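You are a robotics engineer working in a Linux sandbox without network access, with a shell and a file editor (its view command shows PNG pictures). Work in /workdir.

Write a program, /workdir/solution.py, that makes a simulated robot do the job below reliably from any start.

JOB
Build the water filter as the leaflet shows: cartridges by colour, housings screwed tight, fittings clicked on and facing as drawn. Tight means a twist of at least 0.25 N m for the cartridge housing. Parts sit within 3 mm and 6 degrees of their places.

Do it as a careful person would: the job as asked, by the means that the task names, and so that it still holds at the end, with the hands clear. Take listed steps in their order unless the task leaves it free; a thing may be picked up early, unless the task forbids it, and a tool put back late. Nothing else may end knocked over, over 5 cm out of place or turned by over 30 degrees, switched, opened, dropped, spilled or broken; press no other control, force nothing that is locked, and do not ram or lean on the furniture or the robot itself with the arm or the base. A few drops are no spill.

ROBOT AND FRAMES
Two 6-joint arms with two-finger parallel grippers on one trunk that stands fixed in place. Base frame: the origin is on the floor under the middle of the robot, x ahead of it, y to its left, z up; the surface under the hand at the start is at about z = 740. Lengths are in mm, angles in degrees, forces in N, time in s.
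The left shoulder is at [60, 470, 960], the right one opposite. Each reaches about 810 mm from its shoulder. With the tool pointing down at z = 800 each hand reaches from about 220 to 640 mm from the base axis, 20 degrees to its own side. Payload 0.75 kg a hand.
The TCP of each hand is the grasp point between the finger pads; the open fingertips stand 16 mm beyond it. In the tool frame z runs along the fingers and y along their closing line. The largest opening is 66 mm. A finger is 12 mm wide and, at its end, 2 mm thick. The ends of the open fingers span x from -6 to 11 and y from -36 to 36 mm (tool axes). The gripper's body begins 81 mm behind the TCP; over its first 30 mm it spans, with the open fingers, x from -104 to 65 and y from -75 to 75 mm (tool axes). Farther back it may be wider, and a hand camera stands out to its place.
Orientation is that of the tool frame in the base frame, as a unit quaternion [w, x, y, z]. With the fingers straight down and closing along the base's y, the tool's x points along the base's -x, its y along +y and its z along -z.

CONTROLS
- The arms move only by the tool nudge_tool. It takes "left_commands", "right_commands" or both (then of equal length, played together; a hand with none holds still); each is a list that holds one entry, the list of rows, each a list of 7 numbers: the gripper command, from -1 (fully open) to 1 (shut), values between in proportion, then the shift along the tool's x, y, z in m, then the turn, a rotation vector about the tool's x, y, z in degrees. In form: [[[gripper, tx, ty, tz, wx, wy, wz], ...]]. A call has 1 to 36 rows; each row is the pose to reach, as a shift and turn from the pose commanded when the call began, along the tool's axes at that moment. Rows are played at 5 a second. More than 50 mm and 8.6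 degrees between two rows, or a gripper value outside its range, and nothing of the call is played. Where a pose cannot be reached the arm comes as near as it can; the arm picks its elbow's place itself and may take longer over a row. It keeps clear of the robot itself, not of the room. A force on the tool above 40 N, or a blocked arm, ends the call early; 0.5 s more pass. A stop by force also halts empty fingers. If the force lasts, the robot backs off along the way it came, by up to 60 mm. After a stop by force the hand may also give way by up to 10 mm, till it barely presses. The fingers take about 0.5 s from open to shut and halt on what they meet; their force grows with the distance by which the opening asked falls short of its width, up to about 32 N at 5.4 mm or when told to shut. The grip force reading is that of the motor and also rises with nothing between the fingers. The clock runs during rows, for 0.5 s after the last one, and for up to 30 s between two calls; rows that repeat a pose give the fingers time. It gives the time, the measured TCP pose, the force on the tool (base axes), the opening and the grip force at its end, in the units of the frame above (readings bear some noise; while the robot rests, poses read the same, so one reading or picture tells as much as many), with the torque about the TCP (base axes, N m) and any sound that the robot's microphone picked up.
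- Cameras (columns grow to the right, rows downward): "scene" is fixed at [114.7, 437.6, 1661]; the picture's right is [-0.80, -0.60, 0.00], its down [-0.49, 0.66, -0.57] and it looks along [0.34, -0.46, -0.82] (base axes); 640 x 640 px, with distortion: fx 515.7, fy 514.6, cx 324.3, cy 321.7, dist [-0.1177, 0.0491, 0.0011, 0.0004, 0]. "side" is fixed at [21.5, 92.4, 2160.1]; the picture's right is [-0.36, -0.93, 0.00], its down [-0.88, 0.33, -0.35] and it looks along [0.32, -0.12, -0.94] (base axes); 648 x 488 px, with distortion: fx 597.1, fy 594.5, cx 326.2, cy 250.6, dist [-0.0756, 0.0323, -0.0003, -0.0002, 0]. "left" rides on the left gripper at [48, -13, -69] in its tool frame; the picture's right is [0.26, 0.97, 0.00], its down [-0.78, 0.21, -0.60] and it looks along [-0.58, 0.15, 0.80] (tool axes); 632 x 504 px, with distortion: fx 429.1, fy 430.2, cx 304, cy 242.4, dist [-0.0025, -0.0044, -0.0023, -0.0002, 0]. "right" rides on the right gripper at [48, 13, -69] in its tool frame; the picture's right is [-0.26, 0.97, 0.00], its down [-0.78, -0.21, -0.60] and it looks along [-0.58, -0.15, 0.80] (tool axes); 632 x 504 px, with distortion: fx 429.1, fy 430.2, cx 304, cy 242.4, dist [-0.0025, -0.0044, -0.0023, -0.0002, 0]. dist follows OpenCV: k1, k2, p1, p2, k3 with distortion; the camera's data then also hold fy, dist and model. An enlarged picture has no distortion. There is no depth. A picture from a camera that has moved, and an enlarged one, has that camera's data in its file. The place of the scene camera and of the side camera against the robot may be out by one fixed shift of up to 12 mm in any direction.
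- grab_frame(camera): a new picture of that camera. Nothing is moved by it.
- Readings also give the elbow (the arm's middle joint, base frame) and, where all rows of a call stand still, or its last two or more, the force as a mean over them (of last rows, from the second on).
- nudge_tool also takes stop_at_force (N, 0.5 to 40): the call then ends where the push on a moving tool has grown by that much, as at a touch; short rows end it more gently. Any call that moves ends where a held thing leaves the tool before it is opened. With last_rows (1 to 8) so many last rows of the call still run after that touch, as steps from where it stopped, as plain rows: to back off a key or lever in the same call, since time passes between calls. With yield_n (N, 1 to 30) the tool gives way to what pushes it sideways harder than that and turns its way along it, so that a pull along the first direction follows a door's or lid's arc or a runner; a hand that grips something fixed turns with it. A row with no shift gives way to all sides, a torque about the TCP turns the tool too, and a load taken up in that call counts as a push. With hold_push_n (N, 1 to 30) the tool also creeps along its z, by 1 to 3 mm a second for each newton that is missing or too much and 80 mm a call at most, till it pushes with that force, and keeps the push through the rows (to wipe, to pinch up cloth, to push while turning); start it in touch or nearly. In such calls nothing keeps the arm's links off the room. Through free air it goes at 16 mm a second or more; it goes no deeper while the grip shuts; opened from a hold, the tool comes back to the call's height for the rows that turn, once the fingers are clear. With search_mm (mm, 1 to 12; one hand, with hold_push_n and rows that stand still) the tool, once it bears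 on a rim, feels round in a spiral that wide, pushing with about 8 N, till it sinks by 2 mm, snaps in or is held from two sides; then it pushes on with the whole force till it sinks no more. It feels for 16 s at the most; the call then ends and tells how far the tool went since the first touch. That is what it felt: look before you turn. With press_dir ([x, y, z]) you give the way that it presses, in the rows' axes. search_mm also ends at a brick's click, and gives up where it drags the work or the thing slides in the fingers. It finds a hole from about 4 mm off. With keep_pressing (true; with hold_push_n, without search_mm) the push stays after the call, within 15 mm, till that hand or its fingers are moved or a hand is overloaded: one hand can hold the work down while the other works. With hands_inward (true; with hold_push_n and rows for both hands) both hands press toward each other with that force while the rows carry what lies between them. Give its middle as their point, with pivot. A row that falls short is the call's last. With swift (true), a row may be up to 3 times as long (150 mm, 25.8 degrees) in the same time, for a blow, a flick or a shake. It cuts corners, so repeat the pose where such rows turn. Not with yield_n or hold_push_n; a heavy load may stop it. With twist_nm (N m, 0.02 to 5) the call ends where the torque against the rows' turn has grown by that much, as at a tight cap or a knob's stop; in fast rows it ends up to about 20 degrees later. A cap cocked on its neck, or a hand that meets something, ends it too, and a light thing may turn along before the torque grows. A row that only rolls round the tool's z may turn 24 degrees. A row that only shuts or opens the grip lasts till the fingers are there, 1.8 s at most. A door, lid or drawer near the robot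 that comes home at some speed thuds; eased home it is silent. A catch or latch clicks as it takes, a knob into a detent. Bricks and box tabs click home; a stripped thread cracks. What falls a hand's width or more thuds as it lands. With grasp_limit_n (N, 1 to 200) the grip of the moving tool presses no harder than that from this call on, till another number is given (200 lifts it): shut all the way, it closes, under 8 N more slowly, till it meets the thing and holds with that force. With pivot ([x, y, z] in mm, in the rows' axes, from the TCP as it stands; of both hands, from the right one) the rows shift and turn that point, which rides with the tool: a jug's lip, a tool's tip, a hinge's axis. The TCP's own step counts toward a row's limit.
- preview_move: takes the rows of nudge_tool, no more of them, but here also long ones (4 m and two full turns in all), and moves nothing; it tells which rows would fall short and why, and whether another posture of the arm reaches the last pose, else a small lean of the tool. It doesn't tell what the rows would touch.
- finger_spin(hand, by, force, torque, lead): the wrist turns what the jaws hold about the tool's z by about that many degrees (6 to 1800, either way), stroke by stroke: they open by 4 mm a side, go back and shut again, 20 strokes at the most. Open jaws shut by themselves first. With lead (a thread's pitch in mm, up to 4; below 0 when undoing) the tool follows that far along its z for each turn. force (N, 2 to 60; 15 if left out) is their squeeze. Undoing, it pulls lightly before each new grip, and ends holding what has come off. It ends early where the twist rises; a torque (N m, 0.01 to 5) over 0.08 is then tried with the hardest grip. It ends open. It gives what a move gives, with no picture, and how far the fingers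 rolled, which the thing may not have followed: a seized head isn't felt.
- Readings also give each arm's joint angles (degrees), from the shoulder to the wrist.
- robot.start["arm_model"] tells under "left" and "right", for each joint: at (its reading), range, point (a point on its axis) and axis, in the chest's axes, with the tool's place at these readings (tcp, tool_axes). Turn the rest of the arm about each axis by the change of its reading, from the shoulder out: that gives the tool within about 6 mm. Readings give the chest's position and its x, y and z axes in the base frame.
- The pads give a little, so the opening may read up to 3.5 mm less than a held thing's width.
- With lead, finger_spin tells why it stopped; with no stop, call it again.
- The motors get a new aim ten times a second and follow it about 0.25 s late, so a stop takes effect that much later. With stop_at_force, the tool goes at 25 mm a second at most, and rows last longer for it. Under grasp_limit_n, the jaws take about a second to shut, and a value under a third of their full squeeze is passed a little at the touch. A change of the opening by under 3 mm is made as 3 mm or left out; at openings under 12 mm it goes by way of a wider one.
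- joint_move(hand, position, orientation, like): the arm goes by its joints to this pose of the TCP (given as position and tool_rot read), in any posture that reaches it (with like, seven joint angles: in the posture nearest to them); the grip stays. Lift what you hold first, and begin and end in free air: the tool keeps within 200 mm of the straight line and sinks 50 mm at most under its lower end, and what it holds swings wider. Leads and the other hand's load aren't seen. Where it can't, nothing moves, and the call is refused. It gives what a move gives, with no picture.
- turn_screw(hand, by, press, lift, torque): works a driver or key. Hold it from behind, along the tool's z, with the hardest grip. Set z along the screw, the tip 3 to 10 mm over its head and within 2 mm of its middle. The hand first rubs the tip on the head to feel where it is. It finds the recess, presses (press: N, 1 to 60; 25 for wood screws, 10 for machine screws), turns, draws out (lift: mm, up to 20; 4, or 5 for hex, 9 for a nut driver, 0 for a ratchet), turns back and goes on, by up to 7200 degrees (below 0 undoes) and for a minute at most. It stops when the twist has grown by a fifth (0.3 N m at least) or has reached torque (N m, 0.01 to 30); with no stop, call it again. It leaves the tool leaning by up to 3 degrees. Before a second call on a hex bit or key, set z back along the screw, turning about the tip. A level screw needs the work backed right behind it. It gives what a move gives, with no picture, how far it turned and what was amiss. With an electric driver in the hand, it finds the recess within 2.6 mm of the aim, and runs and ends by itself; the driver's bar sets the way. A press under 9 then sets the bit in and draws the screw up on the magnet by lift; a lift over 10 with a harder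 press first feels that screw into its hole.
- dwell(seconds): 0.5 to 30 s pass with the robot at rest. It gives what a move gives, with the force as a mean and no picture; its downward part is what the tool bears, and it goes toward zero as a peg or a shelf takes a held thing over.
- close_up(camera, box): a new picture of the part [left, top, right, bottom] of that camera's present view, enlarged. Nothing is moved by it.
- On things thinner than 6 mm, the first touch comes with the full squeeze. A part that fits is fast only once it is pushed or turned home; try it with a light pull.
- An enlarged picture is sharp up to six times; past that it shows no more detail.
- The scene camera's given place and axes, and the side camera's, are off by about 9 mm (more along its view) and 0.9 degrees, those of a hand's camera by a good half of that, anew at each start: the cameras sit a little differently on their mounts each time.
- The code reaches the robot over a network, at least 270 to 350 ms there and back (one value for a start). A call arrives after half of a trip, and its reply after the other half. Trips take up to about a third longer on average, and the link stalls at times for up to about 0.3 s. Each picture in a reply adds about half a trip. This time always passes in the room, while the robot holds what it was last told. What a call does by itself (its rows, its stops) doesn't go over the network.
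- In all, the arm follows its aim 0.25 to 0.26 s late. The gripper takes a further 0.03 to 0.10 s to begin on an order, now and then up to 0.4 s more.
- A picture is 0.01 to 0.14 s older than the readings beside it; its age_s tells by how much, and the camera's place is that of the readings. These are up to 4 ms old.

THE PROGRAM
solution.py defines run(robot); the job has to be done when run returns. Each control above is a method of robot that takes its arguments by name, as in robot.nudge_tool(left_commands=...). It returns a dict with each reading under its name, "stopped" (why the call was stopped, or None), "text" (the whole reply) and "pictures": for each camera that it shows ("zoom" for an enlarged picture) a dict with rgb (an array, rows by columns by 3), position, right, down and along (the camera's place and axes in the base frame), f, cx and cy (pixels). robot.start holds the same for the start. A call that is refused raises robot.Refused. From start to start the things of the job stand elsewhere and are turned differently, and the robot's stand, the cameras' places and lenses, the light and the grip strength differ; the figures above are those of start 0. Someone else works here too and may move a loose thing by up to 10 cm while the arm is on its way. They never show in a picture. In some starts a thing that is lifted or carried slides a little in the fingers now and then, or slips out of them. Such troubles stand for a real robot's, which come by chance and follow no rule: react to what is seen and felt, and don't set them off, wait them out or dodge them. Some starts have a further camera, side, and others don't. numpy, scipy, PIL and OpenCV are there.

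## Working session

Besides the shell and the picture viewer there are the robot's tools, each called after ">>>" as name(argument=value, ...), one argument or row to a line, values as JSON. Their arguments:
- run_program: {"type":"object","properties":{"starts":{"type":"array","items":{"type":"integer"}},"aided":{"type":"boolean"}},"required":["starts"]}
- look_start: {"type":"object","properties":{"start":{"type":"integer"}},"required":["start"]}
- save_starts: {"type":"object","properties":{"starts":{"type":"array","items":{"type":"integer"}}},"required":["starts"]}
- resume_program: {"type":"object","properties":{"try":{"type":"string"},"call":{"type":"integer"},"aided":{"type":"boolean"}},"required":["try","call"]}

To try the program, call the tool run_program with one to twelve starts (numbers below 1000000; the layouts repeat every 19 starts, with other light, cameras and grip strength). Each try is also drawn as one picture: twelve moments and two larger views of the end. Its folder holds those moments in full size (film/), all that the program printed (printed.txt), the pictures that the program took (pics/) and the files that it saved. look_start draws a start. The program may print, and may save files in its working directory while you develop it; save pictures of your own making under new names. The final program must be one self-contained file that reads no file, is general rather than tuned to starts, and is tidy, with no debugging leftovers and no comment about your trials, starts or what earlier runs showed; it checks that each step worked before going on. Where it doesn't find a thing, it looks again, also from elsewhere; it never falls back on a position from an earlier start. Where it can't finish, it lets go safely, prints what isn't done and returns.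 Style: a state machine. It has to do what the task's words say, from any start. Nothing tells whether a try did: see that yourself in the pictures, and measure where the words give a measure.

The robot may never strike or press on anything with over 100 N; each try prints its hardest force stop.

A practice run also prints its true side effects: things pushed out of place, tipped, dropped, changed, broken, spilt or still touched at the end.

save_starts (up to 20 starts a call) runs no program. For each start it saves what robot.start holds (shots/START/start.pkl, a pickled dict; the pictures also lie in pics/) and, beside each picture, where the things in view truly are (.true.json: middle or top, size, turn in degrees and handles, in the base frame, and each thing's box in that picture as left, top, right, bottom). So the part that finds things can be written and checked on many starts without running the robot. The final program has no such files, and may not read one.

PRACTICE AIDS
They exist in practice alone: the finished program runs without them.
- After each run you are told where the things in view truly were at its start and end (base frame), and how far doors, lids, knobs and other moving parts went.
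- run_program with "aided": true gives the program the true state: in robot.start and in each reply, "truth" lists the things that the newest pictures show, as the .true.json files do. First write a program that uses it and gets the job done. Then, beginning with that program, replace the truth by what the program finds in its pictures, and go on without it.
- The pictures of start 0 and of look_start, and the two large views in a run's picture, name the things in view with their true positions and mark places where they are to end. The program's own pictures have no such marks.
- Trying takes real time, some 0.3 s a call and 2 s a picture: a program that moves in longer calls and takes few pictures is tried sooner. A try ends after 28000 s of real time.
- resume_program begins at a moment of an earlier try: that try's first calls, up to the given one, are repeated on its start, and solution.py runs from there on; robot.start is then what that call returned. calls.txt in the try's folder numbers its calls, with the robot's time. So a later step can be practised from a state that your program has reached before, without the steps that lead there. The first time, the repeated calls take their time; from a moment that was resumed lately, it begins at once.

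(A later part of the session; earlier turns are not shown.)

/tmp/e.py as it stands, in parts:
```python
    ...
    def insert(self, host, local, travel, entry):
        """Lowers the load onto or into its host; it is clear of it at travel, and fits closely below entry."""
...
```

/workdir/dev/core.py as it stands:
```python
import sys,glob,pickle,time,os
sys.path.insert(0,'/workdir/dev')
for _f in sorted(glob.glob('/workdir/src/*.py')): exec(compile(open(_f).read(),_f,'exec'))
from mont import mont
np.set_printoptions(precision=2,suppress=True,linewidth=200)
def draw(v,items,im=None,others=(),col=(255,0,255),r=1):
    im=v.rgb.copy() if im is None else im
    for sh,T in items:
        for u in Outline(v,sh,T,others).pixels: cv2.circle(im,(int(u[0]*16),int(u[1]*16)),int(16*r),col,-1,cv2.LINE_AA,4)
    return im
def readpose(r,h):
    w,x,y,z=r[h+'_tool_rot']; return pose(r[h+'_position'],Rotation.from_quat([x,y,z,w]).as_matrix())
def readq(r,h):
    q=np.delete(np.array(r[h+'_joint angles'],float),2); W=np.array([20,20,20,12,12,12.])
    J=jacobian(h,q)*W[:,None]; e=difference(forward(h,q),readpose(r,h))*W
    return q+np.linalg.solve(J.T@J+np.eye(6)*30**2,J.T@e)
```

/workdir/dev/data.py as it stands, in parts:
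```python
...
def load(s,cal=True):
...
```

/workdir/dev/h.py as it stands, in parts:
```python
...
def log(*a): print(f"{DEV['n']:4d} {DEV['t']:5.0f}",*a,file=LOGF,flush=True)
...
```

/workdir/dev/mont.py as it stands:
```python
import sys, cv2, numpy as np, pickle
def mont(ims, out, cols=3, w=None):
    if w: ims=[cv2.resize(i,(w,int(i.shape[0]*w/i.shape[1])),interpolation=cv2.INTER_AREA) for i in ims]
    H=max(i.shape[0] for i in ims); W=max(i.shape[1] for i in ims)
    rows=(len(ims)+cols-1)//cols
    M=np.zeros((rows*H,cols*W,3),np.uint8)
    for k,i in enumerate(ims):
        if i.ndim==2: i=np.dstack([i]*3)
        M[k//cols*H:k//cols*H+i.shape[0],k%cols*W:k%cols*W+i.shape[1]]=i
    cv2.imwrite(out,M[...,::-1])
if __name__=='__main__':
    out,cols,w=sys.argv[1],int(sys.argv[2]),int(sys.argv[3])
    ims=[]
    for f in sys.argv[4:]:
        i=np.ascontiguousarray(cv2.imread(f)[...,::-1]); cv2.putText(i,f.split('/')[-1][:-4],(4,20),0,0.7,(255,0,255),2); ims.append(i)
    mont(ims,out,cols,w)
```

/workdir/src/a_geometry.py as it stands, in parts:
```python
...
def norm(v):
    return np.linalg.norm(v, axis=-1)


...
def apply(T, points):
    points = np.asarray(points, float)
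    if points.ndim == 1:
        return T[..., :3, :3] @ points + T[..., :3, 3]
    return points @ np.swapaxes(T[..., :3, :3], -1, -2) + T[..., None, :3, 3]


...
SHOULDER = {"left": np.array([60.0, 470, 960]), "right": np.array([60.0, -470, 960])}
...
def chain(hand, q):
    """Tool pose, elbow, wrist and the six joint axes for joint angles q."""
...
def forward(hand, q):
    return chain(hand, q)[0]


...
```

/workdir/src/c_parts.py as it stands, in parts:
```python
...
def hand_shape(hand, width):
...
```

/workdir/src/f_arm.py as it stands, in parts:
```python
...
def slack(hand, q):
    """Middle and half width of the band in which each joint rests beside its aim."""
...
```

>>> run_program(
  starts=[37,34,32,46],
)

```text
start 37: the program ran to its end; ended at 587 s after 255 calls; force stops 0; side effects: none; picture: runs/033_start37/film.png
truly, at the start (base frame, mm): water filter base middle [481.0, 4.0, 770.0], turned -84.0 degrees; housing seal middle [529.0, 389.0, 766.0], turned -90.0 degrees; sediment cartridge middle [293.0, 110.0, 782.0], turned 53.0 degrees; cartridge plug middle [373.0, 48.0, 750.0], turned -120.0 degrees; housing seal middle [529.0, 321.0, 766.0], turned -90.0 degrees; carbon cartridge middle [361.0, 224.0, 782.0], turned -124.0 degrees; cartridge plug middle [299.0, 207.0, 750.0], turned -179.0 degrees; housing seal middle [529.0, 253.0, 766.0], turned -90.0 degrees; resin cartridge middle [379.0, 294.0, 782.0], turned 167.0 degrees; cartridge plug middle [612.0, 282.0, 750.0], turned -63.0 degrees; inlet strainer middle [599.0, 357.0, 748.0], turned -54.0 degrees; chrome collar middle [356.0, -451.0, 744.0], turned 141.0 degrees; chrome collar middle [428.0, -232.0, 744.0], turned 70.0 degrees; cartridge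 housing middle [624.0, -247.0, 768.0], turned 97.0 degrees; cartridge housing middle [621.0, -435.0, 768.0], turned -159.0 degrees; cartridge housing middle [538.0, -260.0, 796.0], turned -113.0 degrees
truly, at the end (base frame, mm): water filter base middle [480.0, 4.0, 770.0], turned -84.0 degrees; housing seal middle [529.0, 389.0, 766.0], turned -90.0 degrees; sediment cartridge middle [293.0, 110.0, 782.0], turned 53.0 degrees; cartridge plug middle [373.0, 48.0, 750.0], turned -120.0 degrees; housing seal middle [529.0, 321.0, 766.0], turned -90.0 degrees; carbon cartridge middle [361.0, 224.0, 782.0], turned -124.0 degrees; cartridge plug middle [299.0, 207.0, 750.0], turned -179.0 degrees; housing seal middle [529.0, 253.0, 766.0], turned -90.0 degrees; resin cartridge middle [379.0, 294.0, 782.0], turned 167.0 degrees; cartridge plug middle [612.0, 282.0, 750.0], turned -63.0 degrees; chrome collar middle [356.0, -451.0, 744.0], turned 141.0 degrees; chrome collar middle [527.0, -143.0, 774.0], turned -165.0 degrees; cartridge housing middle [624.0, -247.0, 768.0], turned 97.0 degrees; cartridge housing middle [621.0, -435.0, 768.0], turned -159.0 degrees; cartridge housing middle [538.0, -260.0, 796.0], turned -113.0 degrees; inlet elbow middle [493.0, 167.0, 792.0], turned -83.0 degrees
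Setback: the hand is held up.
Setback: the collar is not where it was.
Setback: the arm fell short.
seated 4 of 7 calls 255

start 34: the program ran to its end; ended at 670 s after 296 calls; force stops 1, the hardest at 40 N; side effects: none; picture: runs/033_start34/film.png
truly, at the start (base frame, mm): water filter base middle [560.0, -156.0, 770.0], turned -92.0 degrees; housing seal middle [553.0, 269.0, 766.0], turned -74.0 degrees; sediment cartridge middle [315.0, 54.0, 782.0], turned -129.0 degrees; cartridge plug middle [421.0, -83.0, 750.0], turned -29.0 degrees; housing seal middle [572.0, 203.0, 766.0], turned -74.0 degrees; carbon cartridge middle [355.0, -71.0, 782.0], turned -73.0 degrees; cartridge plug middle [456.0, 46.0, 750.0], turned 101.0 degrees; housing seal middle [590.0, 138.0, 766.0], turned -74.0 degrees; resin cartridge middle [392.0, 105.0, 782.0], turned 63.0 degrees; cartridge plug middle [704.0, 129.0, 750.0], turned -174.0 degrees; inlet strainer middle [444.0, -31.0, 751.0], turned 11.0 degrees; chrome collar middle [685.0, -251.0, 744.0], turned 81.0 degrees; chrome collar middle [318.0, -356.0, 744.0], turned -52.0 degrees; cartridge housing middle [595.0, -394.0, 796.0], turned -89.0 degrees; cartridge housing middle [672.0, -521.0, 768.0], turned 57.0 degrees; cartridge housing middle [511.0, -394.0, 796.0], turned -95.0 degrees
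truly, at the end (base frame, mm): water filter base middle [545.0, -149.0, 770.0], turned -88.0 degrees; housing seal middle [553.0, 269.0, 766.0], turned -74.0 degrees; sediment cartridge middle [315.0, 54.0, 782.0], turned -129.0 degrees; cartridge plug middle [421.0, -83.0, 750.0], turned -29.0 degrees; housing seal middle [572.0, 203.0, 766.0], turned -74.0 degrees; carbon cartridge middle [355.0, -71.0, 782.0], turned -73.0 degrees; cartridge plug middle [456.0, 46.0, 750.0], turned 101.0 degrees; housing seal middle [590.0, 138.0, 766.0], turned -74.0 degrees; resin cartridge middle [392.0, 105.0, 782.0], turned 63.0 degrees; cartridge plug middle [704.0, 129.0, 750.0], turned -174.0 degrees; inlet strainer middle [569.0, 3.0, 783.0], turned -21.0 degrees; chrome collar middle [685.0, -251.0, 744.0], turned 81.0 degrees; chrome collar middle [318.0, -356.0, 744.0], turned -52.0 degrees; cartridge housing middle [595.0, -394.0, 796.0], turned -89.0 degrees; cartridge housing middle [672.0, -521.0, 768.0], turned 57.0 degrees; cartridge housing middle [511.0, -394.0, 796.0], turned -95.0 degrees
Setback: the gauge does not sit right.
Setback: stopped in row 7 (left hand): the arm was blocked; the commanded pose is now the measured one.
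Setback: stopped in row 5 (left hand): the force on the tool passed its limit at 40 N (the readings are from after the stop); the commanded pose is now the measured one.
seated 2 of 7 calls 296

start 32: the program ran to its end; ended at 527 s after 241 calls; force stops 0; side effects: none; picture: runs/033_start32/film.png
truly, at the start (base frame, mm): water filter base middle [509.0, 66.0, 770.0], turned -81.0 degrees; housing seal middle [503.0, 486.0, 766.0], turned -86.0 degrees; sediment cartridge middle [335.0, 238.0, 782.0], turned 15.0 degrees; cartridge plug middle [307.0, 290.0, 750.0], turned 77.0 degrees; housing seal middle [508.0, 418.0, 766.0], turned -86.0 degrees; carbon cartridge middle [295.0, 139.0, 782.0], turned 33.0 degrees; cartridge plug middle [700.0, 322.0, 750.0], turned 70.0 degrees; housing seal middle [512.0, 350.0, 766.0], turned -86.0 degrees; resin cartridge middle [352.0, 443.0, 782.0], turned 73.0 degrees; cartridge plug middle [376.0, 144.0, 750.0], turned 152.0 degrees; inlet strainer middle [659.0, 113.0, 751.0], turned -63.0 degrees; chrome collar middle [535.0, -277.0, 744.0], turned -91.0 degrees; chrome collar middle [280.0, -102.0, 744.0], turned -129.0 degrees; cartridge housing middle [581.0, -179.0, 768.0], turned 3.0 degrees; cartridge housing middle [581.0, -389.0, 768.0], turned 81.0 degrees; cartridge housing middle [453.0, -228.0, 796.0], turned -95.0 degrees
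truly, at the end (base frame, mm): water filter base middle [509.0, 66.0, 770.0], turned -81.0 degrees; housing seal middle [503.0, 486.0, 766.0], turned -86.0 degrees; sediment cartridge middle [495.0, 149.0, 827.0], turned -85.0 degrees; cartridge plug middle [523.0, -17.0, 870.0], turned -72.0 degrees; housing seal middle [508.0, 418.0, 766.0], turned -86.0 degrees; carbon cartridge middle [509.0, 66.0, 827.0], turned -106.0 degrees; cartridge plug middle [700.0, 322.0, 750.0], turned 70.0 degrees; housing seal middle [512.0, 350.0, 766.0], turned -86.0 degrees; resin cartridge middle [523.0, -17.0, 827.0], turned -76.0 degrees; cartridge plug middle [512.0, 65.0, 876.0], turned -160.0 degrees; inlet strainer middle [659.0, 113.0, 751.0], turned -63.0 degrees; chrome collar middle [535.0, -277.0, 744.0], turned -91.0 degrees; chrome collar middle [280.0, -102.0, 744.0], turned -129.0 degrees; cartridge housing middle [581.0, -179.0, 768.0], turned 3.0 degrees; cartridge housing middle [581.0, -389.0, 768.0], turned 81.0 degrees; cartridge housing middle [453.0, -228.0, 796.0], turned -95.0 degrees
Setback: the plug does not sit right.
Setback: the plug does not sit right.
Setback: the plug is not where it was.
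seated 4 of 9 calls 241

start 46: the program ran to its end; ended at 367 s after 152 calls; force stops 0; side effects: none; picture: runs/033_start46/film.png
truly, at the start (base frame, mm): water filter base middle [490.0, 0.0, 770.0], turned -90.0 degrees; housing seal middle [530.0, 400.0, 766.0], turned -87.0 degrees; sediment cartridge middle [283.0, 218.0, 782.0], turned -47.0 degrees; cartridge plug middle [505.0, 475.0, 750.0], turned 99.0 degrees; housing seal middle [533.0, 332.0, 766.0], turned -87.0 degrees; carbon cartridge middle [365.0, 133.0, 782.0], turned 51.0 degrees; cartridge plug middle [359.0, 456.0, 750.0], turned 101.0 degrees; housing seal middle [536.0, 264.0, 766.0], turned -87.0 degrees; resin cartridge middle [392.0, 316.0, 782.0], turned -93.0 degrees; cartridge plug middle [732.0, 392.0, 750.0], turned -20.0 degrees; inlet strainer middle [308.0, 48.0, 751.0], turned 114.0 degrees; chrome collar middle [359.0, 62.0, 744.0], turned 94.0 degrees; chrome collar middle [356.0, -434.0, 744.0], turned -122.0 degrees; cartridge housing middle [564.0, -252.0, 768.0], turned -19.0 degrees; cartridge housing middle [583.0, -398.0, 768.0], turned 106.0 degrees; cartridge housing middle [390.0, -226.0, 796.0], turned -90.0 degrees
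truly, at the end (base frame, mm): water filter base middle [490.0, 0.0, 770.0], turned -90.0 degrees; housing seal middle [530.0, 400.0, 766.0], turned -87.0 degrees; sediment cartridge middle [490.0, 84.0, 827.0], turned -37.0 degrees; cartridge plug middle [505.0, 475.0, 750.0], turned 99.0 degrees; housing seal middle [533.0, 332.0, 766.0], turned -87.0 degrees; carbon cartridge middle [491.0, 0.0, 827.0], turned 31.0 degrees; cartridge plug middle [359.0, 455.0, 750.0], turned 101.0 degrees; housing seal middle [536.0, 264.0, 766.0], turned -87.0 degrees; resin cartridge middle [490.0, -84.0, 827.0], turned -83.0 degrees; cartridge plug middle [732.0, 392.0, 750.0], turned -20.0 degrees; inlet strainer middle [308.0, 48.0, 751.0], turned 114.0 degrees; chrome collar middle [359.0, 62.0, 744.0], turned 94.0 degrees; chrome collar middle [356.0, -434.0, 744.0], turned -122.0 degrees; cartridge housing middle [564.0, -252.0, 768.0], turned -19.0 degrees; cartridge housing middle [583.0, -398.0, 768.0], turned 106.0 degrees; cartridge housing middle [390.0, -226.0, 796.0], turned -90.0 degrees
Setback: a pose is out of reach.
Setback: the arm fell short.
Setback: the arm fell short.
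seated 3 of 9 calls 152
```

```bash
cd /workdir; cat > dev/lg.sh <<'EOF'
#!/bin/bash
# lg.sh RUN FROM TO [grep -v pattern]
awk -v a=$2 -v b=$3 '$1>=a && $1<=b' /workdir/runs/$1*/log.txt | sed 's/  */ /g;s/\[ /[/g;s/ \]/]/g;s/-0\. /0 /g;s/-0\.\]/0]/g' | grep -v "${4:-cpu}" | cut -d' ' -f2,4- | cut -c1-210
EOF
chmod +x dev/lg.sh; dev/lg.sh 033_start37 88 300 "cpu\|bring\|jaws\|host"
```

```text
88 check strainer q0.90 s0.75 [0.8 0.1 1.1 -0.7 -0.4 -0.1]
88 TRANSFER elbow left from [608. 106. 753.] tilt 89 lean 42 w 47.3 -> table [349. 540. 740.] tilt 0 lean 50 cost 7.7
92 observe elbow q0.78 s1.00 n1 [0.7 0.6 -0.4 0.5 -1.2 -0.1]
97 MISHAP pick the hand is held up
98 TRANSFER elbow left from [609. 107. 753.] tilt 90 lean 26 w 47.3 -> table [509. 608. 740.] tilt 0 lean 70 cost 10.3
101 observe elbow q0.87 s1.00 n1 [-1.4 1.2 0.4 -0.4 -0.2 0.6]
107 load elbow q0.94 s1.00 n1 [0.7 -0.3 -0.2 0 0.4 0.1] w 46.6
110 load elbow q0.68 s1.00 n28 [0.1 0.2 -0.1 0.3 -0.1 -0.3] w 46.6
113 lower -3.0 F0.0 [1.6 0.3 1.1 0.3 -0.5 -0.2] F [-7.6 -0.8 9.] w 46.6
117 observe elbow q0.68 s1.00 n2 [2.2 0.1 1.2 0 -0.2 0]
117 TRANSFER elbow left from [518. 604. 763.] tilt 0 lean 0 w 31.0 -> SEAT [491. 165. 770.] tilt 0 lean 0 cost 0.0
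120 observe elbow q0.83 s1.00 n1 [-0.3 0 0.2 0.2 0.2 -0.6]
127 load elbow q0.90 s0.90 n1 [0.1 -1.5 0. -0.3 0.1 0.5] w 29.9
129 load elbow q0.76 s0.92 n1 [0.5 -1.5 -1.5 -3.4 -1.1 1.7] w 29.6
129 rel [-1.4 0.4 44.3 -3.5 -1.1 1.6]
132 load elbow q0.82 s0.92 n1 [0 0 0 0 0 0.] w 29.6
132 rel [0.4 -0.7 30.5 -0.1 -0.1 0.1]
133 lower 16.5 F2 [0 0.6 15. 0.2 0.1 0] F [1.4 -0.4 2.3] w 29.6
134 lower 2.5 F2 [2.7 -1.8 13.4 -0.4 -0.6 -0.1] F [-3.4 3.6 16.1] w 29.9
136 load elbow q0.84 s0.90 n1 [-1.3 1.4 0.6 2.6 2.8 -0.1] w 29.9
136 rel [0.2 -0.5 36.9 2.3 2.6 0]
141 lower 14.4 F2 [-0.9 1. 14.2 0.1 0.2 0.2] F [2.5 -2.2 10.] w 29.9
142 lower 0.4 F2 [1.3 0.3 12.9 -0.4 -0.4 0.3] F [-0.9 1.4 21.9] w 29.9
144 load elbow q0.83 s0.86 n1 [-0.8 0 0.9 -0.5 1.6 0.] w 29.9
144 rel [0.7 -0.4 34.2 -0.4 1.5 0.1]
148 lower 12.9 F2 [-1. 0.6 14.5 0.1 -0.1 -0.1] F [0.6 0.5 12.4] w 29.9
149 lower -1.1 F2 [-0.6 0. 0.7 0.1 0.1 -0.1] F [-1.5 0.7 7.7] w 29.9
150 lower -2.0 F2 [-0.3 -0.4 0.4 -0.1 0 0.] F [0.3 -0.3 11.] w 29.9
151 lower -3.0 F8 [0.4 -0.3 0.1 -0.1 0. 0.3] F [-10.4 7.1 15.3] w 29.9
152 !! heard: snap
152 lower -3.0 F14 [0 -0.1 -1.2 -0.1 -0.2 0.2] F [7.9 -6.3 21.4] w 29.9
152 home True
154 twist 8 [0.3 -0.1 6.3] [-10. 9. -47.]
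155 load elbow q0.85 s0.86 n1 [0.2 0. 0.7 0 -0.3 -5.5] w 30.3
156 twist -8 [-0.4 0.2 -5.5] [-1. 20. 47.]
157 load elbow q0.83 s0.88 n1 [0.2 0.1 -0.2 0.5 -0.3 11.4] w 29.9
158 twist 0 [0.1 0.4 -1.4] [-5. 17. -34.]
159 load elbow q0.87 s0.87 n1 [0 -0.1 0.1 -0.6 -0.1 -4.] w 29.9
160 pull [0.4 0.3 0.6] [9.4 -4.5 -7.]
165 check elbow q0.75 s1.00 [-0.7 0.8 -0.1 -0.3 -0.3 1.6]
165 TRANSFER gauge right from [323. -274. 751.] tilt 96 lean 44 w 42.0 -> table [304. 0 740.] tilt 0 lean 54 cost 7.5
169 observe gauge q0.54 s1.00 n2 [-1.9 0.2 0.1 -1.6 0.6 0.5]
175 load gauge q0.67 s0.84 n28 [0.3 0.5 0.1 1.5 -0.5 0.5] w 40.5
178 load gauge q0.76 s0.89 n1 [-2.1 0.8 0. 0.7 2.5 -3.4] w 40.5
180 lower -3.0 F0.0 [1.5 1.7 0. 0.5 0. -0.2] F [-4.4 -5.3 7.7] w 40.5
184 observe gauge q0.72 s1.00 n1 [1. 2.2 -0.6 -0.1 0.1 -0.2]
184 TRANSFER gauge left from [305. 2. 772.] tilt 0 lean 0 w 42.0 -> SEAT [431. 158. 770.] tilt 0 lean 0 cost 0.0
188 observe gauge q0.70 s1.00 n1 [0.5 0 -0.3 -0.1 -0.1 0.6]
193 load gauge q0.76 s0.92 n1 [-0.5 -0.1 0.8 0.1 0 -0.3] w 40.5
196 load gauge q0.72 s0.91 n1 [0.1 -0.3 -1.4 -0.3 -0.2 -0.1] w 40.5
196 rel [1. -0.3 39.3 -0.4 -0.8 0]
198 load gauge q0.73 s0.90 n1 [-0.1 0.7 -0.1 1. 0. -0.1] w 40.5
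198 rel [0.3 0.3 21.6 1. 0. -0.3]
200 lower 7.1 F2 [2. -0.6 14.9 0 -0.2 0] F [-1. 3. 18.5] w 40.5
202 load gauge q0.80 s0.90 n1 [-2.2 -2.9 0.7 -3.7 2.7 0.2] w 40.5
202 rel [-1.9 -3.4 24.7 -3.6 2.8 0.3]
204 lower 7.0 F2 [0.6 1.9 14.7 0.1 -0.3 -0.2] F [1. 1.2 19.6] w 40.5
206 load gauge q0.80 s0.89 n1 [-2. -0.3 0.2 -0.4 2.5 0.1] w 40.5
206 rel [-3.9 1.7 23. -0.3 2.3 0]
208 lower 5.6 F2 [-0.8 -0.5 2.6 0.2 0.4 -0.1] F [1.5 -1. 1.9] w 40.5
209 lower -2.0 F2 [0.3 -0.9 -0.5 0. -0.1 -0.3] F [0.7 -1.7 16.7] w 40.5
210 lower -3.0 F8 [0.1 0.1 -0.6 0.1 -0.2 0.] F [1.2 -1.5 17.] w 40.5
211 !! heard: snap
211 lower -3.0 F14 [-0.5 0.1 -1.8 0. -0.1 0.] F [-6.9 4.5 18.6] w 40.5
211 home True
213 twist 8 [0.7 0.3 4.1] [-11. -12. -89.]
214 load gauge q0.78 s0.94 n1 [1.4 3.2 0.3 3.7 0.1 -3.8] w 41.1
215 twist -8 [-0.7 0.3 -4.] [40. 15. 92.]
216 load gauge q0.78 s0.96 n1 [-0.6 -1.1 -0.1 -1.5 -0.2 7.6] w 41.1
217 twist 0 [0.3 0.4 -1.] [-32. -13. -22.]
218 load gauge q0.80 s0.88 n1 [-1.1 1. 0.5 1.5 0.2 -2.9] w 40.5
219 pull [-0.2 0. 0.4] [1.7 -0.2 -10.3]
224 check gauge q0.73 s1.00 [-0.9 -0.1 -0.6 -0.1 -0.2 0.4]
224 TRANSFER collar right from [428. -226. 744.] tilt 0 lean 5 w 35.6 -> SEAT [526. -137. 770.] tilt 0 lean 5 cost 0.0
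228 observe collar q0.51 s1.00 n2 [0.1 0.2 -0.3 0.3 0.2 0.2]
234 load collar q0.61 s0.88 n28 [-0.7 -0.1 0.8 -0.3 -0.4 0] w 34.3
237 load collar q0.63 s0.89 n28 [-0.3 -0.3 -0.8 0 1.3 0] w 34.3
237 rel [0.5 -0.3 49.5 0 1.2 -0.5]
240 load collar q0.53 s0.87 n28 [-2.3 -2. -4.1 1.1 -1.5 0.] w 34.3
240 rel [-1.5 -0.2 28.2 -0.5 0. -0.2]
241 lower 14.2 F2 [-1.5 -1.4 9.3 -0.3 0.6 0.2] F [-1.5 -0.9 1.7] w 34.3
242 lower 0.2 F2 [-1.4 -1.7 -2.4 -0.5 0.6 0.2] F [-1.3 -1.8 4.8] w 34.0
243 lower -2.0 F2 [-1.8 -0.6 -2.4 -0.4 0.5 0] F [2.5 0.3 -3.] w 34.0
247 check collar q0.70 s0.63 [-0.8 0.3 -1.4 -3.1 1.7 -39.9]
247 TRANSFER collar right from [357. -446. 744.] tilt 0 lean 0 w 35.6 -> SEAT [467. -145. 770.] tilt 0 lean 0 cost 0.0
250 observe collar q0.43 s1.00 n2 [0.2 -0.1 -0.7 -0.1 0. 0.]
250 MISHAP pick the collar is not where it was
254 !! right hand out of reach, approached as far as the arm can: row 20 (row 20: the arm would meet the robot's body; short by 7.0 mm and 6.0 degrees)
254 MISHAP search the arm fell short
255 END seated 4 mishaps 3
```

```bash
cd /workdir && dev/lg.sh 033_start34 90 300 "cpu\|bring\|jaws\|host\|load"; echo; dev/lg.sh 033_start32 140 300 "cpu\|jaws"; echo;  dev/lg.sh 033_start46 140 300
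```

```text
93 check strainer q0.91 s0.96 [0.4 0.4 0.1 0 0 0.]
93 TRANSFER elbow right from [382. -237. 753.] tilt 91 lean 41 w 31.0 -> table [436. -645. 740.] tilt 0 lean 50 cost 8.3
97 observe elbow q0.84 s0.97 n1 [0.1 -0.1 -0.5 0.4 2.4 -0.3]
106 lower -3.0 F0.0 [0.8 -0.9 -0.7 -0.1 -0.3 -0.2] F [-3.6 4. 7.7] w 29.7
110 observe elbow q0.66 s0.97 n2 [0.7 -1.2 -0.8 0.2 -0.1 -0.6]
110 TRANSFER elbow right from [441. -653. 761.] tilt 0 lean 40 w 31.0 -> SEAT [595. -6. 770.] tilt 0 lean 40 cost 2.7
113 observe elbow q0.83 s1.00 n1 [-0.4 -0.2 -0.2 0.1 0.1 -0.4]
121 rel [0.1 2. 46.7 0.7 0.2 0.3]
123 rel [0.9 0 29.4 -0.1 -0.4 -0.3]
124 lower 15.4 F2 [0.7 1. 22.4 0.5 -0.2 -0.1] F [2.3 1.2 7.8] w 29.7
126 rel [2.1 -0.3 35.3 0.8 0.7 0.1]
128 lower 15.9 F2 [-0.5 1. 24.6 0.3 -0.1 -0.3] F [-4.7 -4. 9.5] w 29.7
130 rel [0.6 -1.5 32.1 -0.5 -0.9 -0.4]
133 lower 14.9 F2 [-1.5 -0.1 14.4 -0.3 0.2 0.2] F [-4.2 -2.9 4.7] w 29.7
134 lower 0.9 F2 [-0.8 -0.4 0.8 -0.3 0.2 0.2] F [-3.6 -2.7 4.3] w 29.7
135 lower -2.0 F2 [-0.5 -0.1 0.5 0.1 0.3 0.1] F [1. -0.3 8.2] w 29.7
136 lower -3.0 F8 [-0.6 -0.3 0.1 0.2 0.3 0.1] F [4.7 3.3 13.3] w 29.7
137 !! heard: snap
137 lower -3.0 F14 [-0.6 -0.8 -1.1 0.1 0.4 0.1] F [8.2 6.8 11.2] w 29.7
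137 home True
139 twist 8 [0.5 0.7 6.9] [3. -15. -50.]
141 twist -8 [-0.4 -0.5 -6.7] [9. 42. 68.]
143 twist 0 [0.2 0.8 -1.1] [-1. -31. -54.]
145 pull [-0.2 -1.3 0.5] [-21.5 -15.8 1.8]
150 check elbow q0.93 s1.00 [0.5 -0.2 -0.3 -0.2 -0.1 0.1]
150 TRANSFER gauge right from [373. -160. 751.] tilt 96 lean 36 w 42.0 -> table [440. -652. 740.] tilt 0 lean 60 cost 8.4
153 observe gauge q0.78 s1.00 n1 [0.7 0. 0.4 -0.4 0. -0.3]
162 lower -3.0 F0.0 [2.9 0.4 -1.3 -0.3 -0.3 -0.1] F [-5.4 1. 6.2] w 40.7
166 observe gauge q0.79 s1.00 n1 [2.9 -0.4 -1.4 0.2 -0.1 -0.2]
166 TRANSFER gauge right from [443. -652. 771.] tilt 0 lean 40 w 16.2 -> SEAT [535. -4. 770.] tilt 0 lean 40 cost 1.8
169 observe gauge q0.74 s1.00 n1 [-0.8 -0.1 -0.8 0.2 0.1 0.1]
177 rel [-2.3 -0.1 39.3 0. -0.1 0.5]
179 rel [-2. 0.8 20.7 0.3 2.5 0.2]
181 lower 6.7 F2 [0.3 2.1 14.5 0.5 -0.1 -0.2] F [0.1 -1.7 9.2] w 15.0
183 rel [0.6 0.5 22.4 -0.1 -0.4 0.1]
184 lower 8.4 F2 [0.7 1.1 15.5 0.5 -0.3 -0.2] F [1. -1.4 7.] w 15.0
186 rel [-0.3 -1.3 22.5 -0.1 0.8 -0.2]
187 lower 8.5 F2 [0.6 1.5 15.4 0.4 0.2 -0.2] F [1.1 -1.7 9.4] w 15.0
189 rel [-1.3 1. 24.1 0.2 0. 0.2]
191 lower 5.1 F2 [0.3 2.1 15. 0.4 -0.1 -0.1] F [0.6 -2.2 11.2] w 15.0
193 rel [0.2 1. 22.3 -0.5 -0.8 -0.8]
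195 lower 6.2 F2 [-1.6 1.7 13.6 0.4 0.3 0] F [-5. -5.5 10.5] w 15.0
197 rel [-1.2 -2.5 23.3 -0.1 0.5 0.6]
199 lower 8.4 F2 [-1.3 -0.1 6.9 0 0. 0.3] F [-1.1 -0.5 2.1] w 15.0
200 lower -2.0 F2 [-0.4 0.3 0.7 0 0 0.3] F [-14.3 -11.9 7.5] w 15.0
201 lower -3.0 F8 [-0.2 0.1 -0.2 0.2 0.4 0.1] F [-4.7 -3.9 12.8] w 15.0
202 !! heard: snap
202 lower -3.0 F14 [0.1 -0.7 -0.9 0.3 0.6 -0.4] F [11.4 5.2 19.1] w 15.0
202 home True
204 twist 8 [0 1.6 5.9] [5. -10. -87.]
206 twist -8 [-0.1 -1.4 -5.9] [6. 32. 96.]
208 twist 0 [0. 0 -0.4] [-3. -14. -21.]
210 pull [0.2 1. -0.3] [-15.5 -10.5 -4.6]
215 check gauge q0.85 s0.93 [-2. 1.3 -1.6 0.9 2.2 0.4]
215 MISHAP check the gauge does not sit right
216 TRANSFER gauge left from [534. -3. 801.] tilt 2 lean 38 w 26.0 -> SEAT [535. -4. 770.] tilt 0 lean 40 cost 1.8
221 observe gauge q0.53 s0.85 n2 [0.5 -0.5 -1.2 0.1 -1. -1.]
231 rel [-6. 8.2 23.5 4.8 3.1 0.6]
236 rel [5.7 -3.6 19.1 0.9 2.3 -0.7]
238 !! stopped in row 7 (left hand): the arm was blocked; the commanded pose is now the measured one
238 MISHAP mount stopped in row 7 (left hand): the arm was blocked; the commanded pose is now the measured one
285 TRANSFER gauge left from [522. -3. 802.] tilt 1 lean 30 w 26.0 -> SEAT [529. -1. 770.] tilt 0 lean 30 cost 1.9
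289 observe gauge q0.74 s1.00 n1 [-0.1 0. -0.6 0.1 0.1 0.2]
295 !! stopped in row 5 (left hand): the force on the tool passed its limit at 40 N (the readings are from after the stop); the commanded pose is now the measured one
295 MISHAP carry stopped in row 5 (left hand): the force on the tool passed its limit at 40 N (the readings are from after the stop); the commanded pose is now the measured one
296 END seated 2 mishaps 3

141 load plug q1.00 s0.74 n1 [-0.1 0.1 -0.2 -0.1 0.1 0] w 21.3
141 host resin q0.96 s0.24 n1 [0.4 -0.5 0 0. 0. 0]
141 rel [2.8 -0.3 37.1 -0.9 -0.4 0.2]
145 bring [0. 0. 15.8] miss [1.9 1.6 0.7 -0.1 -0.3 0.2] n 4
146 load plug q1.00 s0.74 n1 [0. 0. 0.1 0.1 0 0] w 21.3
146 host resin q0.96 s0.43 n1 [0.1 -0.7 0 0. 0 0.]
146 rel [2.3 1.8 16.7 -0.1 -0.3 0.2]
147 bring [0. 0. 14.8] miss [0.7 0.5 1.6 -0.2 0.1 -0.2] n 1
148 lower 2.4 F2 [-0.4 1.6 0.6 0.5 0.5 0] F [2.1 -1.5 6.1] w 21.3
149 lower -2.0 F2 [0.7 -0.3 0.8 -0.1 -0.1 -0.2] F [5.3 -3.2 10.8] w 21.3
150 lower -3.0 F8 [-0.3 0.5 0.4 -0.1 0.1 0.] F [4.1 -2.3 16.] w 21.3
151 lower -3.0 F14 [-1.9 1.9 0.2 0.2 0.4 0.] F [8.4 -6.8 22.2] w 21.3
152 lower -3.0 F20 [-3.5 3.7 0.2 0.8 0.7 -0.4] F [-1. 3. 22.4] w 21.3
153 lower -3.0 F26 [-5.2 6.5 0.4 1.4 1.4 -0.7] F [6.3 -2.3 31.3] w 21.3
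153 home False
155 twist 8 [-0.3 -0.3 7.8] [15. 14. 2.]
156 load plug q1.00 s0.76 n1 [-0.1 -0.1 0.7 -0.3 -0.1 0.] w 21.3
157 twist -8 [0 -0.1 -8.] [-6. -20. 6.]
158 load plug q1.00 s0.76 n1 [0 0. 0 0 0. 0.] w 21.3
159 twist 0 [-0.4 -0.3 0.1] [12. 17. -5.]
160 load plug q1.00 s0.76 n1 [0. 0 0 0 0 0.] w 21.3
161 pull [1.5 -0.5 3.3] [-3.2 2.5 0.3]
166 host base q0.89 s0.46 n1 [-0.3 0.1 0.2 -0.1 0. 0.1]
166 check plug q0.92 s1.00 [-0.2 0.2 0.4 -0.2 0.1 0.1]
166 TRANSFER plug left from [368. 144. 750.] tilt 0 lean 15 w 22.8 -> SEAT [500. 66. 860.] tilt 0 lean 15 cost 0.2
170 observe plug q0.88 s1.00 n1 [0.4 -0.5 0.2 -0.1 0.2 0.]
176 load plug q0.74 s0.74 n1 [-1. -1.3 -1.3 1.1 0.7 0.] w 21.6
178 load plug q0.97 s0.76 n1 [0.9 -0.5 1.4 -2.2 -0.8 0] w 21.6
178 host carbon q0.63 s0.74 n1 [2.8 0.1 0. 0. -0.4 0.]
178 rel [-0.9 -1.1 34.4 -2.4 -0.6 0.3]
179 bring [0. 0. 15.8] miss [-0.6 -0.6 0.6 -0.2 0.1 -0.3] n 1
180 load plug q0.74 s0.74 n1 [-1.3 0.5 -1.8 2.2 1.4 0.] w 21.6
180 host carbon q0.52 s0.72 n4 [3.3 -0.7 -0.5 -0.1 -0.4 4.]
180 rel [0.4 0 14.3 2. 1.4 -0.3]
181 bring [0. 0. 14.8] miss [0.9 1.5 -1.7 0.3 -0.1 0] n 1
182 lower -0.9 F2 [0.8 0.9 -1.8 0.3 0.1 -0.1] F [3.3 -5.2 8.6] w 21.6
183 lower -2.0 F2 [-0.3 1.1 -1.8 0.3 0.2 -0.1] F [5. -3.9 -1.7] w 21.3
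184 lower -3.0 F8 [-2.6 2.3 -1.5 0.3 0.2 -0.1] F [10.3 -9.9 4.5] w 21.3
185 lower -3.0 F14 [-2.2 0.8 -2.6 0.2 0.4 -0.2] F [-4. 5.3 14.5] w 21.3
186 lower -3.0 F20 [-3.7 1.9 -2.9 0.7 0.7 0] F [-3. 3.3 17.8] w 21.3
187 lower -3.0 F26 [-5.3 2.3 -3.3 0.8 1.1 0.] F [9.8 -10. 33.4] w 21.3
187 home False
189 twist 8 [-0.1 0.1 8.] [-16. -5. -5.]
190 load plug q0.78 s0.69 n1 [0.1 0. 1.5 0.1 -0.2 0] w 21.3
191 twist -8 [-0.3 -0.2 -7.9] [20. 10. 1.]
192 load plug q1.00 s0.57 n28 [2.2 -1.6 -2. -7.8 -16.1 0.3] w 21.3
193 twist 0 [0.2 -0.2 0] [-12. -6. 0.]
194 load plug q0.96 s0.56 n1 [0. 0.1 -0.4 0.2 -0.9 0.1] w 21.3
195 pull [2.9 -1.4 10.1] [4.7 -4.7 -1.2]
200 host base q0.90 s0.35 n1 [-0.1 0.1 0.1 0.1 0.1 0]
200 check plug q0.50 s1.00 [2.2 -2.9 0.7 0.8 0.6 -0.1]
200 MISHAP check the plug does not sit right
201 TRANSFER plug left from [502. 62. 870.] tilt 1 lean 19 w 22.8 -> SEAT [500. 66. 860.] tilt 0 lean 20 cost 0.3
205 observe plug q0.51 s1.00 n2 [1. -1.7 0.5 0 0. 0.1]
211 load plug q0.92 s0.88 n1 [0.3 -0.4 1.9 0.7 0.7 0] w 21.6
214 load plug q0.92 s0.88 n1 [0 0 0. -0.1 0 0] w 21.6
214 host carbon q1.00 s0.36 n1 [0.7 0.1 0.1 0. -0.1 0.]
214 rel [-1.5 0.4 36.1 0.1 -0.2 0.2]
215 bring [0. 0. 15.8] miss [0.6 0.4 -1.3 0.2 0.1 -0.1] n 1
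216 load plug q0.91 s0.83 n1 [0.2 0.3 0.2 1. -0.5 0.] w 21.6
216 host carbon q0.76 s0.68 n1 [2.5 0.3 0 0. -0.3 0.]
216 rel [-0.8 0.5 14.8 1.2 -0.3 -0.1]
217 bring [0. 0. 14.8] miss [0.5 -0.3 -1.1 -0.2 0 0.1] n 1
218 lower -0.3 F2 [1.8 -0.4 2.7 -0.3 -0.4 -0.1] F [4.5 -4.2 8.4] w 21.6
219 lower -2.0 F2 [1.9 -0.3 2.4 -0.4 -0.5 0.1] F [5.8 -5.7 11.1] w 21.3
220 lower -3.0 F8 [0.5 0.1 2. 0 -0.4 0.3] F [-2.6 2.4 11.] w 21.3
221 lower -3.0 F14 [0.5 0.2 1.6 0. -0.3 0.] F [7.2 -8.1 22.4] w 21.3
222 lower -3.0 F20 [0.6 0.4 1.5 0 -0.5 -0.1] F [12.7 -15.4 30.] w 21.3
223 lower -3.0 F26 [-0.3 1.1 1.5 0.1 -0.3 0.1] F [5.4 -7.1 29.1] w 21.3
223 home False
225 twist 8 [0.1 -0.3 7.9] [-17. -9. -5.]
226 load plug q0.93 s0.71 n1 [-0.8 -0.4 -1.5 -0.8 -0.1 0] w 21.3
227 twist -8 [-0.3 -0.2 -8.] [13. 11. 4.]
228 load plug q0.90 s0.71 n1 [-0.1 0.1 0.1 0.5 0.4 0] w 21.3
229 twist 0 [-0.1 -0.3 -0.2] [-19. -5. -6.]
230 load plug q0.90 s0.71 n1 [0.1 0. 0 0.3 -0.3 0] w 21.3
231 pull [2.1 -3.5 4.7] [-4.9 6.2 -1.]
236 host base q0.84 s0.38 n1 [1.3 -0.3 1.2 0. 0 0.]
236 check plug q0.53 s1.00 [4.2 -0.7 1.5 0.2 0.1 69.7]
236 MISHAP check the plug does not sit right
237 TRANSFER plug left from [505. 65. 871.] tilt 0 lean 20 w 22.8 -> SEAT [500. 66. 860.] tilt 0 lean 20 cost 0.3
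240 observe plug q0.35 s0.85 n2 [1.6 -0.7 0.1 -0.1 0.1 0.1]
240 MISHAP pick the plug is not where it was
241 END seated 4 mishaps 3

140 jaws 66.0 -> 65.9 [0.3 -0.3 1.]
146 !! left hand out of reach, approached as far as the arm can: row 9 (row 9: the arm would meet the robot's body; short by 3.0 mm and 3.0 degrees)
146 MISHAP search the arm fell short
147 jaws 66.0 -> 65.9 [0.4 0.3 0.4]
151 !! left hand out of reach, approached as far as the arm can: row 10 (row 10: the arm would meet the robot's body; short by 6.0 mm and 4.0 degrees)
151 MISHAP search the arm fell short
152 jaws 66.0 -> 65.9 [0.1 -0.4 -0.1]
152 END seated 3 mishaps 3
```

```bash
cd /workdir && dev/lg.sh 033_start46 128 140; dev/lg.sh 033_start37 88 97;  python3 - <<'EOF'
import sys; sys.path.insert(0,'dev')
from core import *
for run,ns in (('033_start37',(254,)),('033_start46',(146,151))):
  for h,n,t,a0,aims,q0,q,ok,F,M in pickle.load(open(f'runs/{run}/fr.pkl','rb')):
    if n in ns:
        T,e,w,_=chain(h,q); print(n,h,'q',q.round(),'goal',aims[-1].round(),' tcp',T[:3,3].round(),'z',T[:3,2],'x',T[:3,0],'elbow',e.round(),'wrist',w.round())
EOF
python3 dev/mont.py v/a.jpg 4 400 runs/033_start32/p0{146look,166chk,178look,180look,200chk,216look,236chk,240obs}_plug.jpg runs/033_start37/p0{228obs,234look,240look,250obs}_collar.jpg
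```

```text
129 host base q0.92 s0.40 n1 [0.3 -0.2 -0.3 0. 0. 0.1]
129 check resin q0.71 s1.00 [0.3 0. -0.4 0.2 0.1 0.1]
129 TRANSFER plug left from [358. 451. 752.] tilt 53 lean 23 w 22.8 -> SEAT [490. -3. 860.] tilt 0 lean 30 cost 0.6
130 jaws 35 -> 34.9 [0.2 0.7 1.1]
133 observe plug q0.63 s1.00 n2 [0.6 0. 0.4 2.9 -2.4 -1.6]
137 jaws 0 -> 21.2 [-0.8 -0.7 -0.9]
139 load plug q0.69 s0.71 n28 [1.7 1. -5. 10.3 -11. -0.2] w 21.2
139 MISHAP carry a pose is out of reach
140 jaws 66.0 -> 65.9 [0.3 -0.3 1.]
88 host base q0.79 s0.70 n1 [0.3 0.1 0.3 0. 0 -0.1]
88 check strainer q0.90 s0.75 [0.8 0.1 1.1 -0.7 -0.4 -0.1]
88 TRANSFER elbow left from [608. 106. 753.] tilt 89 lean 42 w 47.3 -> table [349. 540. 740.] tilt 0 lean 50 cost 7.7
89 jaws 59 -> 58.8 [-2.2 0.7 1.2]
92 observe elbow q0.78 s1.00 n1 [0.7 0.6 -0.4 0.5 -1.2 -0.1]
97 MISHAP pick the hand is held up
254 right q [-87. -16. 158.  46.  83.  -0.] goal [-86.  -9. 156.  46.  83.  -0.]  tcp [ 206. -527.  925.] z [ 0.68  0.51 -0.52] x [0.04 0.68 0.73] elbow [  58. -444. 1265.] wrist [  69. -629. 1029.]
146 left q [ -6. -42. 158.  17.  61.  89.] goal [ 70. -30. 154. -39.  59. 117.]  tcp [193. 434. 899.] z [ 0.09 -0.24 -0.97] x [ 0.22 -0.94  0.26] elbow [ -93.  453. 1224.] wrist [ 174.  483. 1092.]
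151 left q [ 92. -16. 158. -57.  79. -56.] goal [ 93. -12. 158. -57.  79. -55.]  tcp [221. 366. 932.] z [ 0.84  0.27 -0.47] x [ 0.53 -0.19  0.83] elbow [  61.  494. 1265.] wrist [  53.  312. 1027.]
```

View /workdir/v/a.jpg

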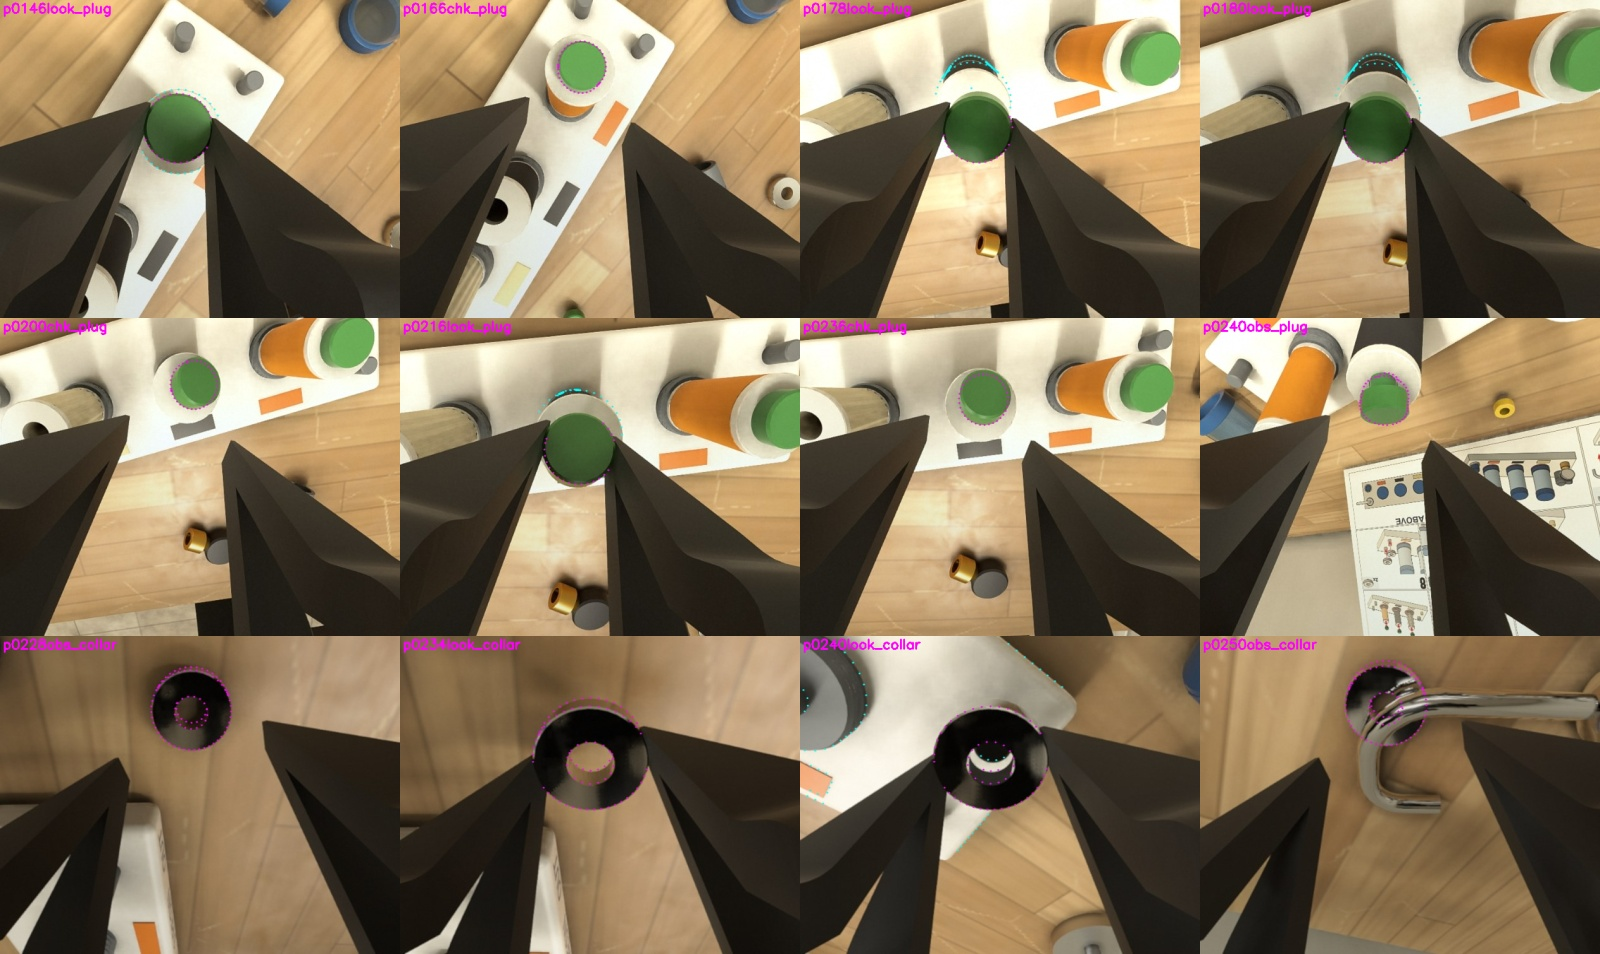

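```bash
cd /workdir && python3 - <<'EOF'
import sys; sys.path.insert(0,'dev')
from core import *
import json
def seg(p,a,b):
    t=np.clip((p-a)@(b-a)/((b-a)@(b-a)),0,1); return norm(p-a-t[:,None]*(b-a))
for h,q in (('right',[-87,-16,158,46,83,0]),('left',[-6,-42,158,17,61,89]),('left',[92,-16,158,-57,79,-56])):
    T,e,w,_=chain(h,np.array(q,float)); P=apply(T,hand_shape(h,66).cloud); S=SHOULDER[h]
    d=seg(P,S,S-Z*130); k=d.argmin(); print('post',d.min().round(),(P[k]-S).round(),'upper',seg(P,S,e).min().round(),'wrist out',norm((w-S)[:2]).round(), 'deck',P[P[:,0]<190,2].min().round())
D=[]
for s in range(19):
    t=json.load(open(glob.glob(f'shots/{s}/pics/*scene*.true.json')[0])); t=t if isinstance(t,list) else t.get('things',t)
    for o in t:
        p=np.array(o.get('middle') or o.get('top')); D.append((min(norm((p-S)[:2]) for S in SHOULDER.values()).round(),s,o['name'],p[:2].round().tolist()))
print(sorted(D)[:8])
EOF
python3 dev/mont.py v/a.jpg 4 400 runs/033_start46/p0{133obs,139look}_plug.jpg runs/033_start37/p0092obs_elbow.jpg runs/033_start37/p0101obs_elbow.jpg; python3 - <<'EOF'
import sys; sys.path.insert(0,'/workdir/dev')
from core import *
for h,n,t,a0,aims,q0,q,ok,F,M in pickle.load(open(f'/workdir/runs/033_start37/fr.pkl','rb')):
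    if 92<n<98: print(n,forward(h,q)[:3,3],forward(h,aims[-1]+slack(h,q)[0])[:3,3],F,q.round())
EOF
```

```text
post 56.0 [ 33. -46.  -7.] upper 56.0 wrist out 160.0 deck 887.0
post 47.0 [ 44. -10.  13.] upper 47.0 wrist out 113.0 deck 882.0
post 81.0 [ 54. -56.  23.] upper 79.0 wrist out 160.0 deck 885.0
93 [574.91  92.08 778.69] [574.58  94.45 765.53] [-8.2  7.9  3.3] [ 46.  58.  59. -46.  46. 110.]
94 [591.06  93.15 766.87] [589.36  97.4  748.68] [-10.    8.    6.5] [ 44.  62.  55. -46.  46. 108.]
95 [590.58  94.25 767.06] [589.37  97.4  748.71] [-9.9  8.   6.8] [ 44.  61.  55. -46.  46. 108.]
96 [592.26  92.47 767.27] [589.35  97.41 748.64] [-10.7   8.1   9.5] [ 44.  62.  54. -46.  46. 108.]
97 [591.57  92.74 767.35] [589.36  97.4  748.68] [-10.9   8.6  10.6] [ 44.  61.  55. -47.  45. 108.]Traceback (most recent call last):
  File "<stdin>", line 13, in <module>
  File "<stdin>", line 13, in <genexpr>
TypeError: unsupported operand type(s) for -: 'NoneType' and 'float'
```

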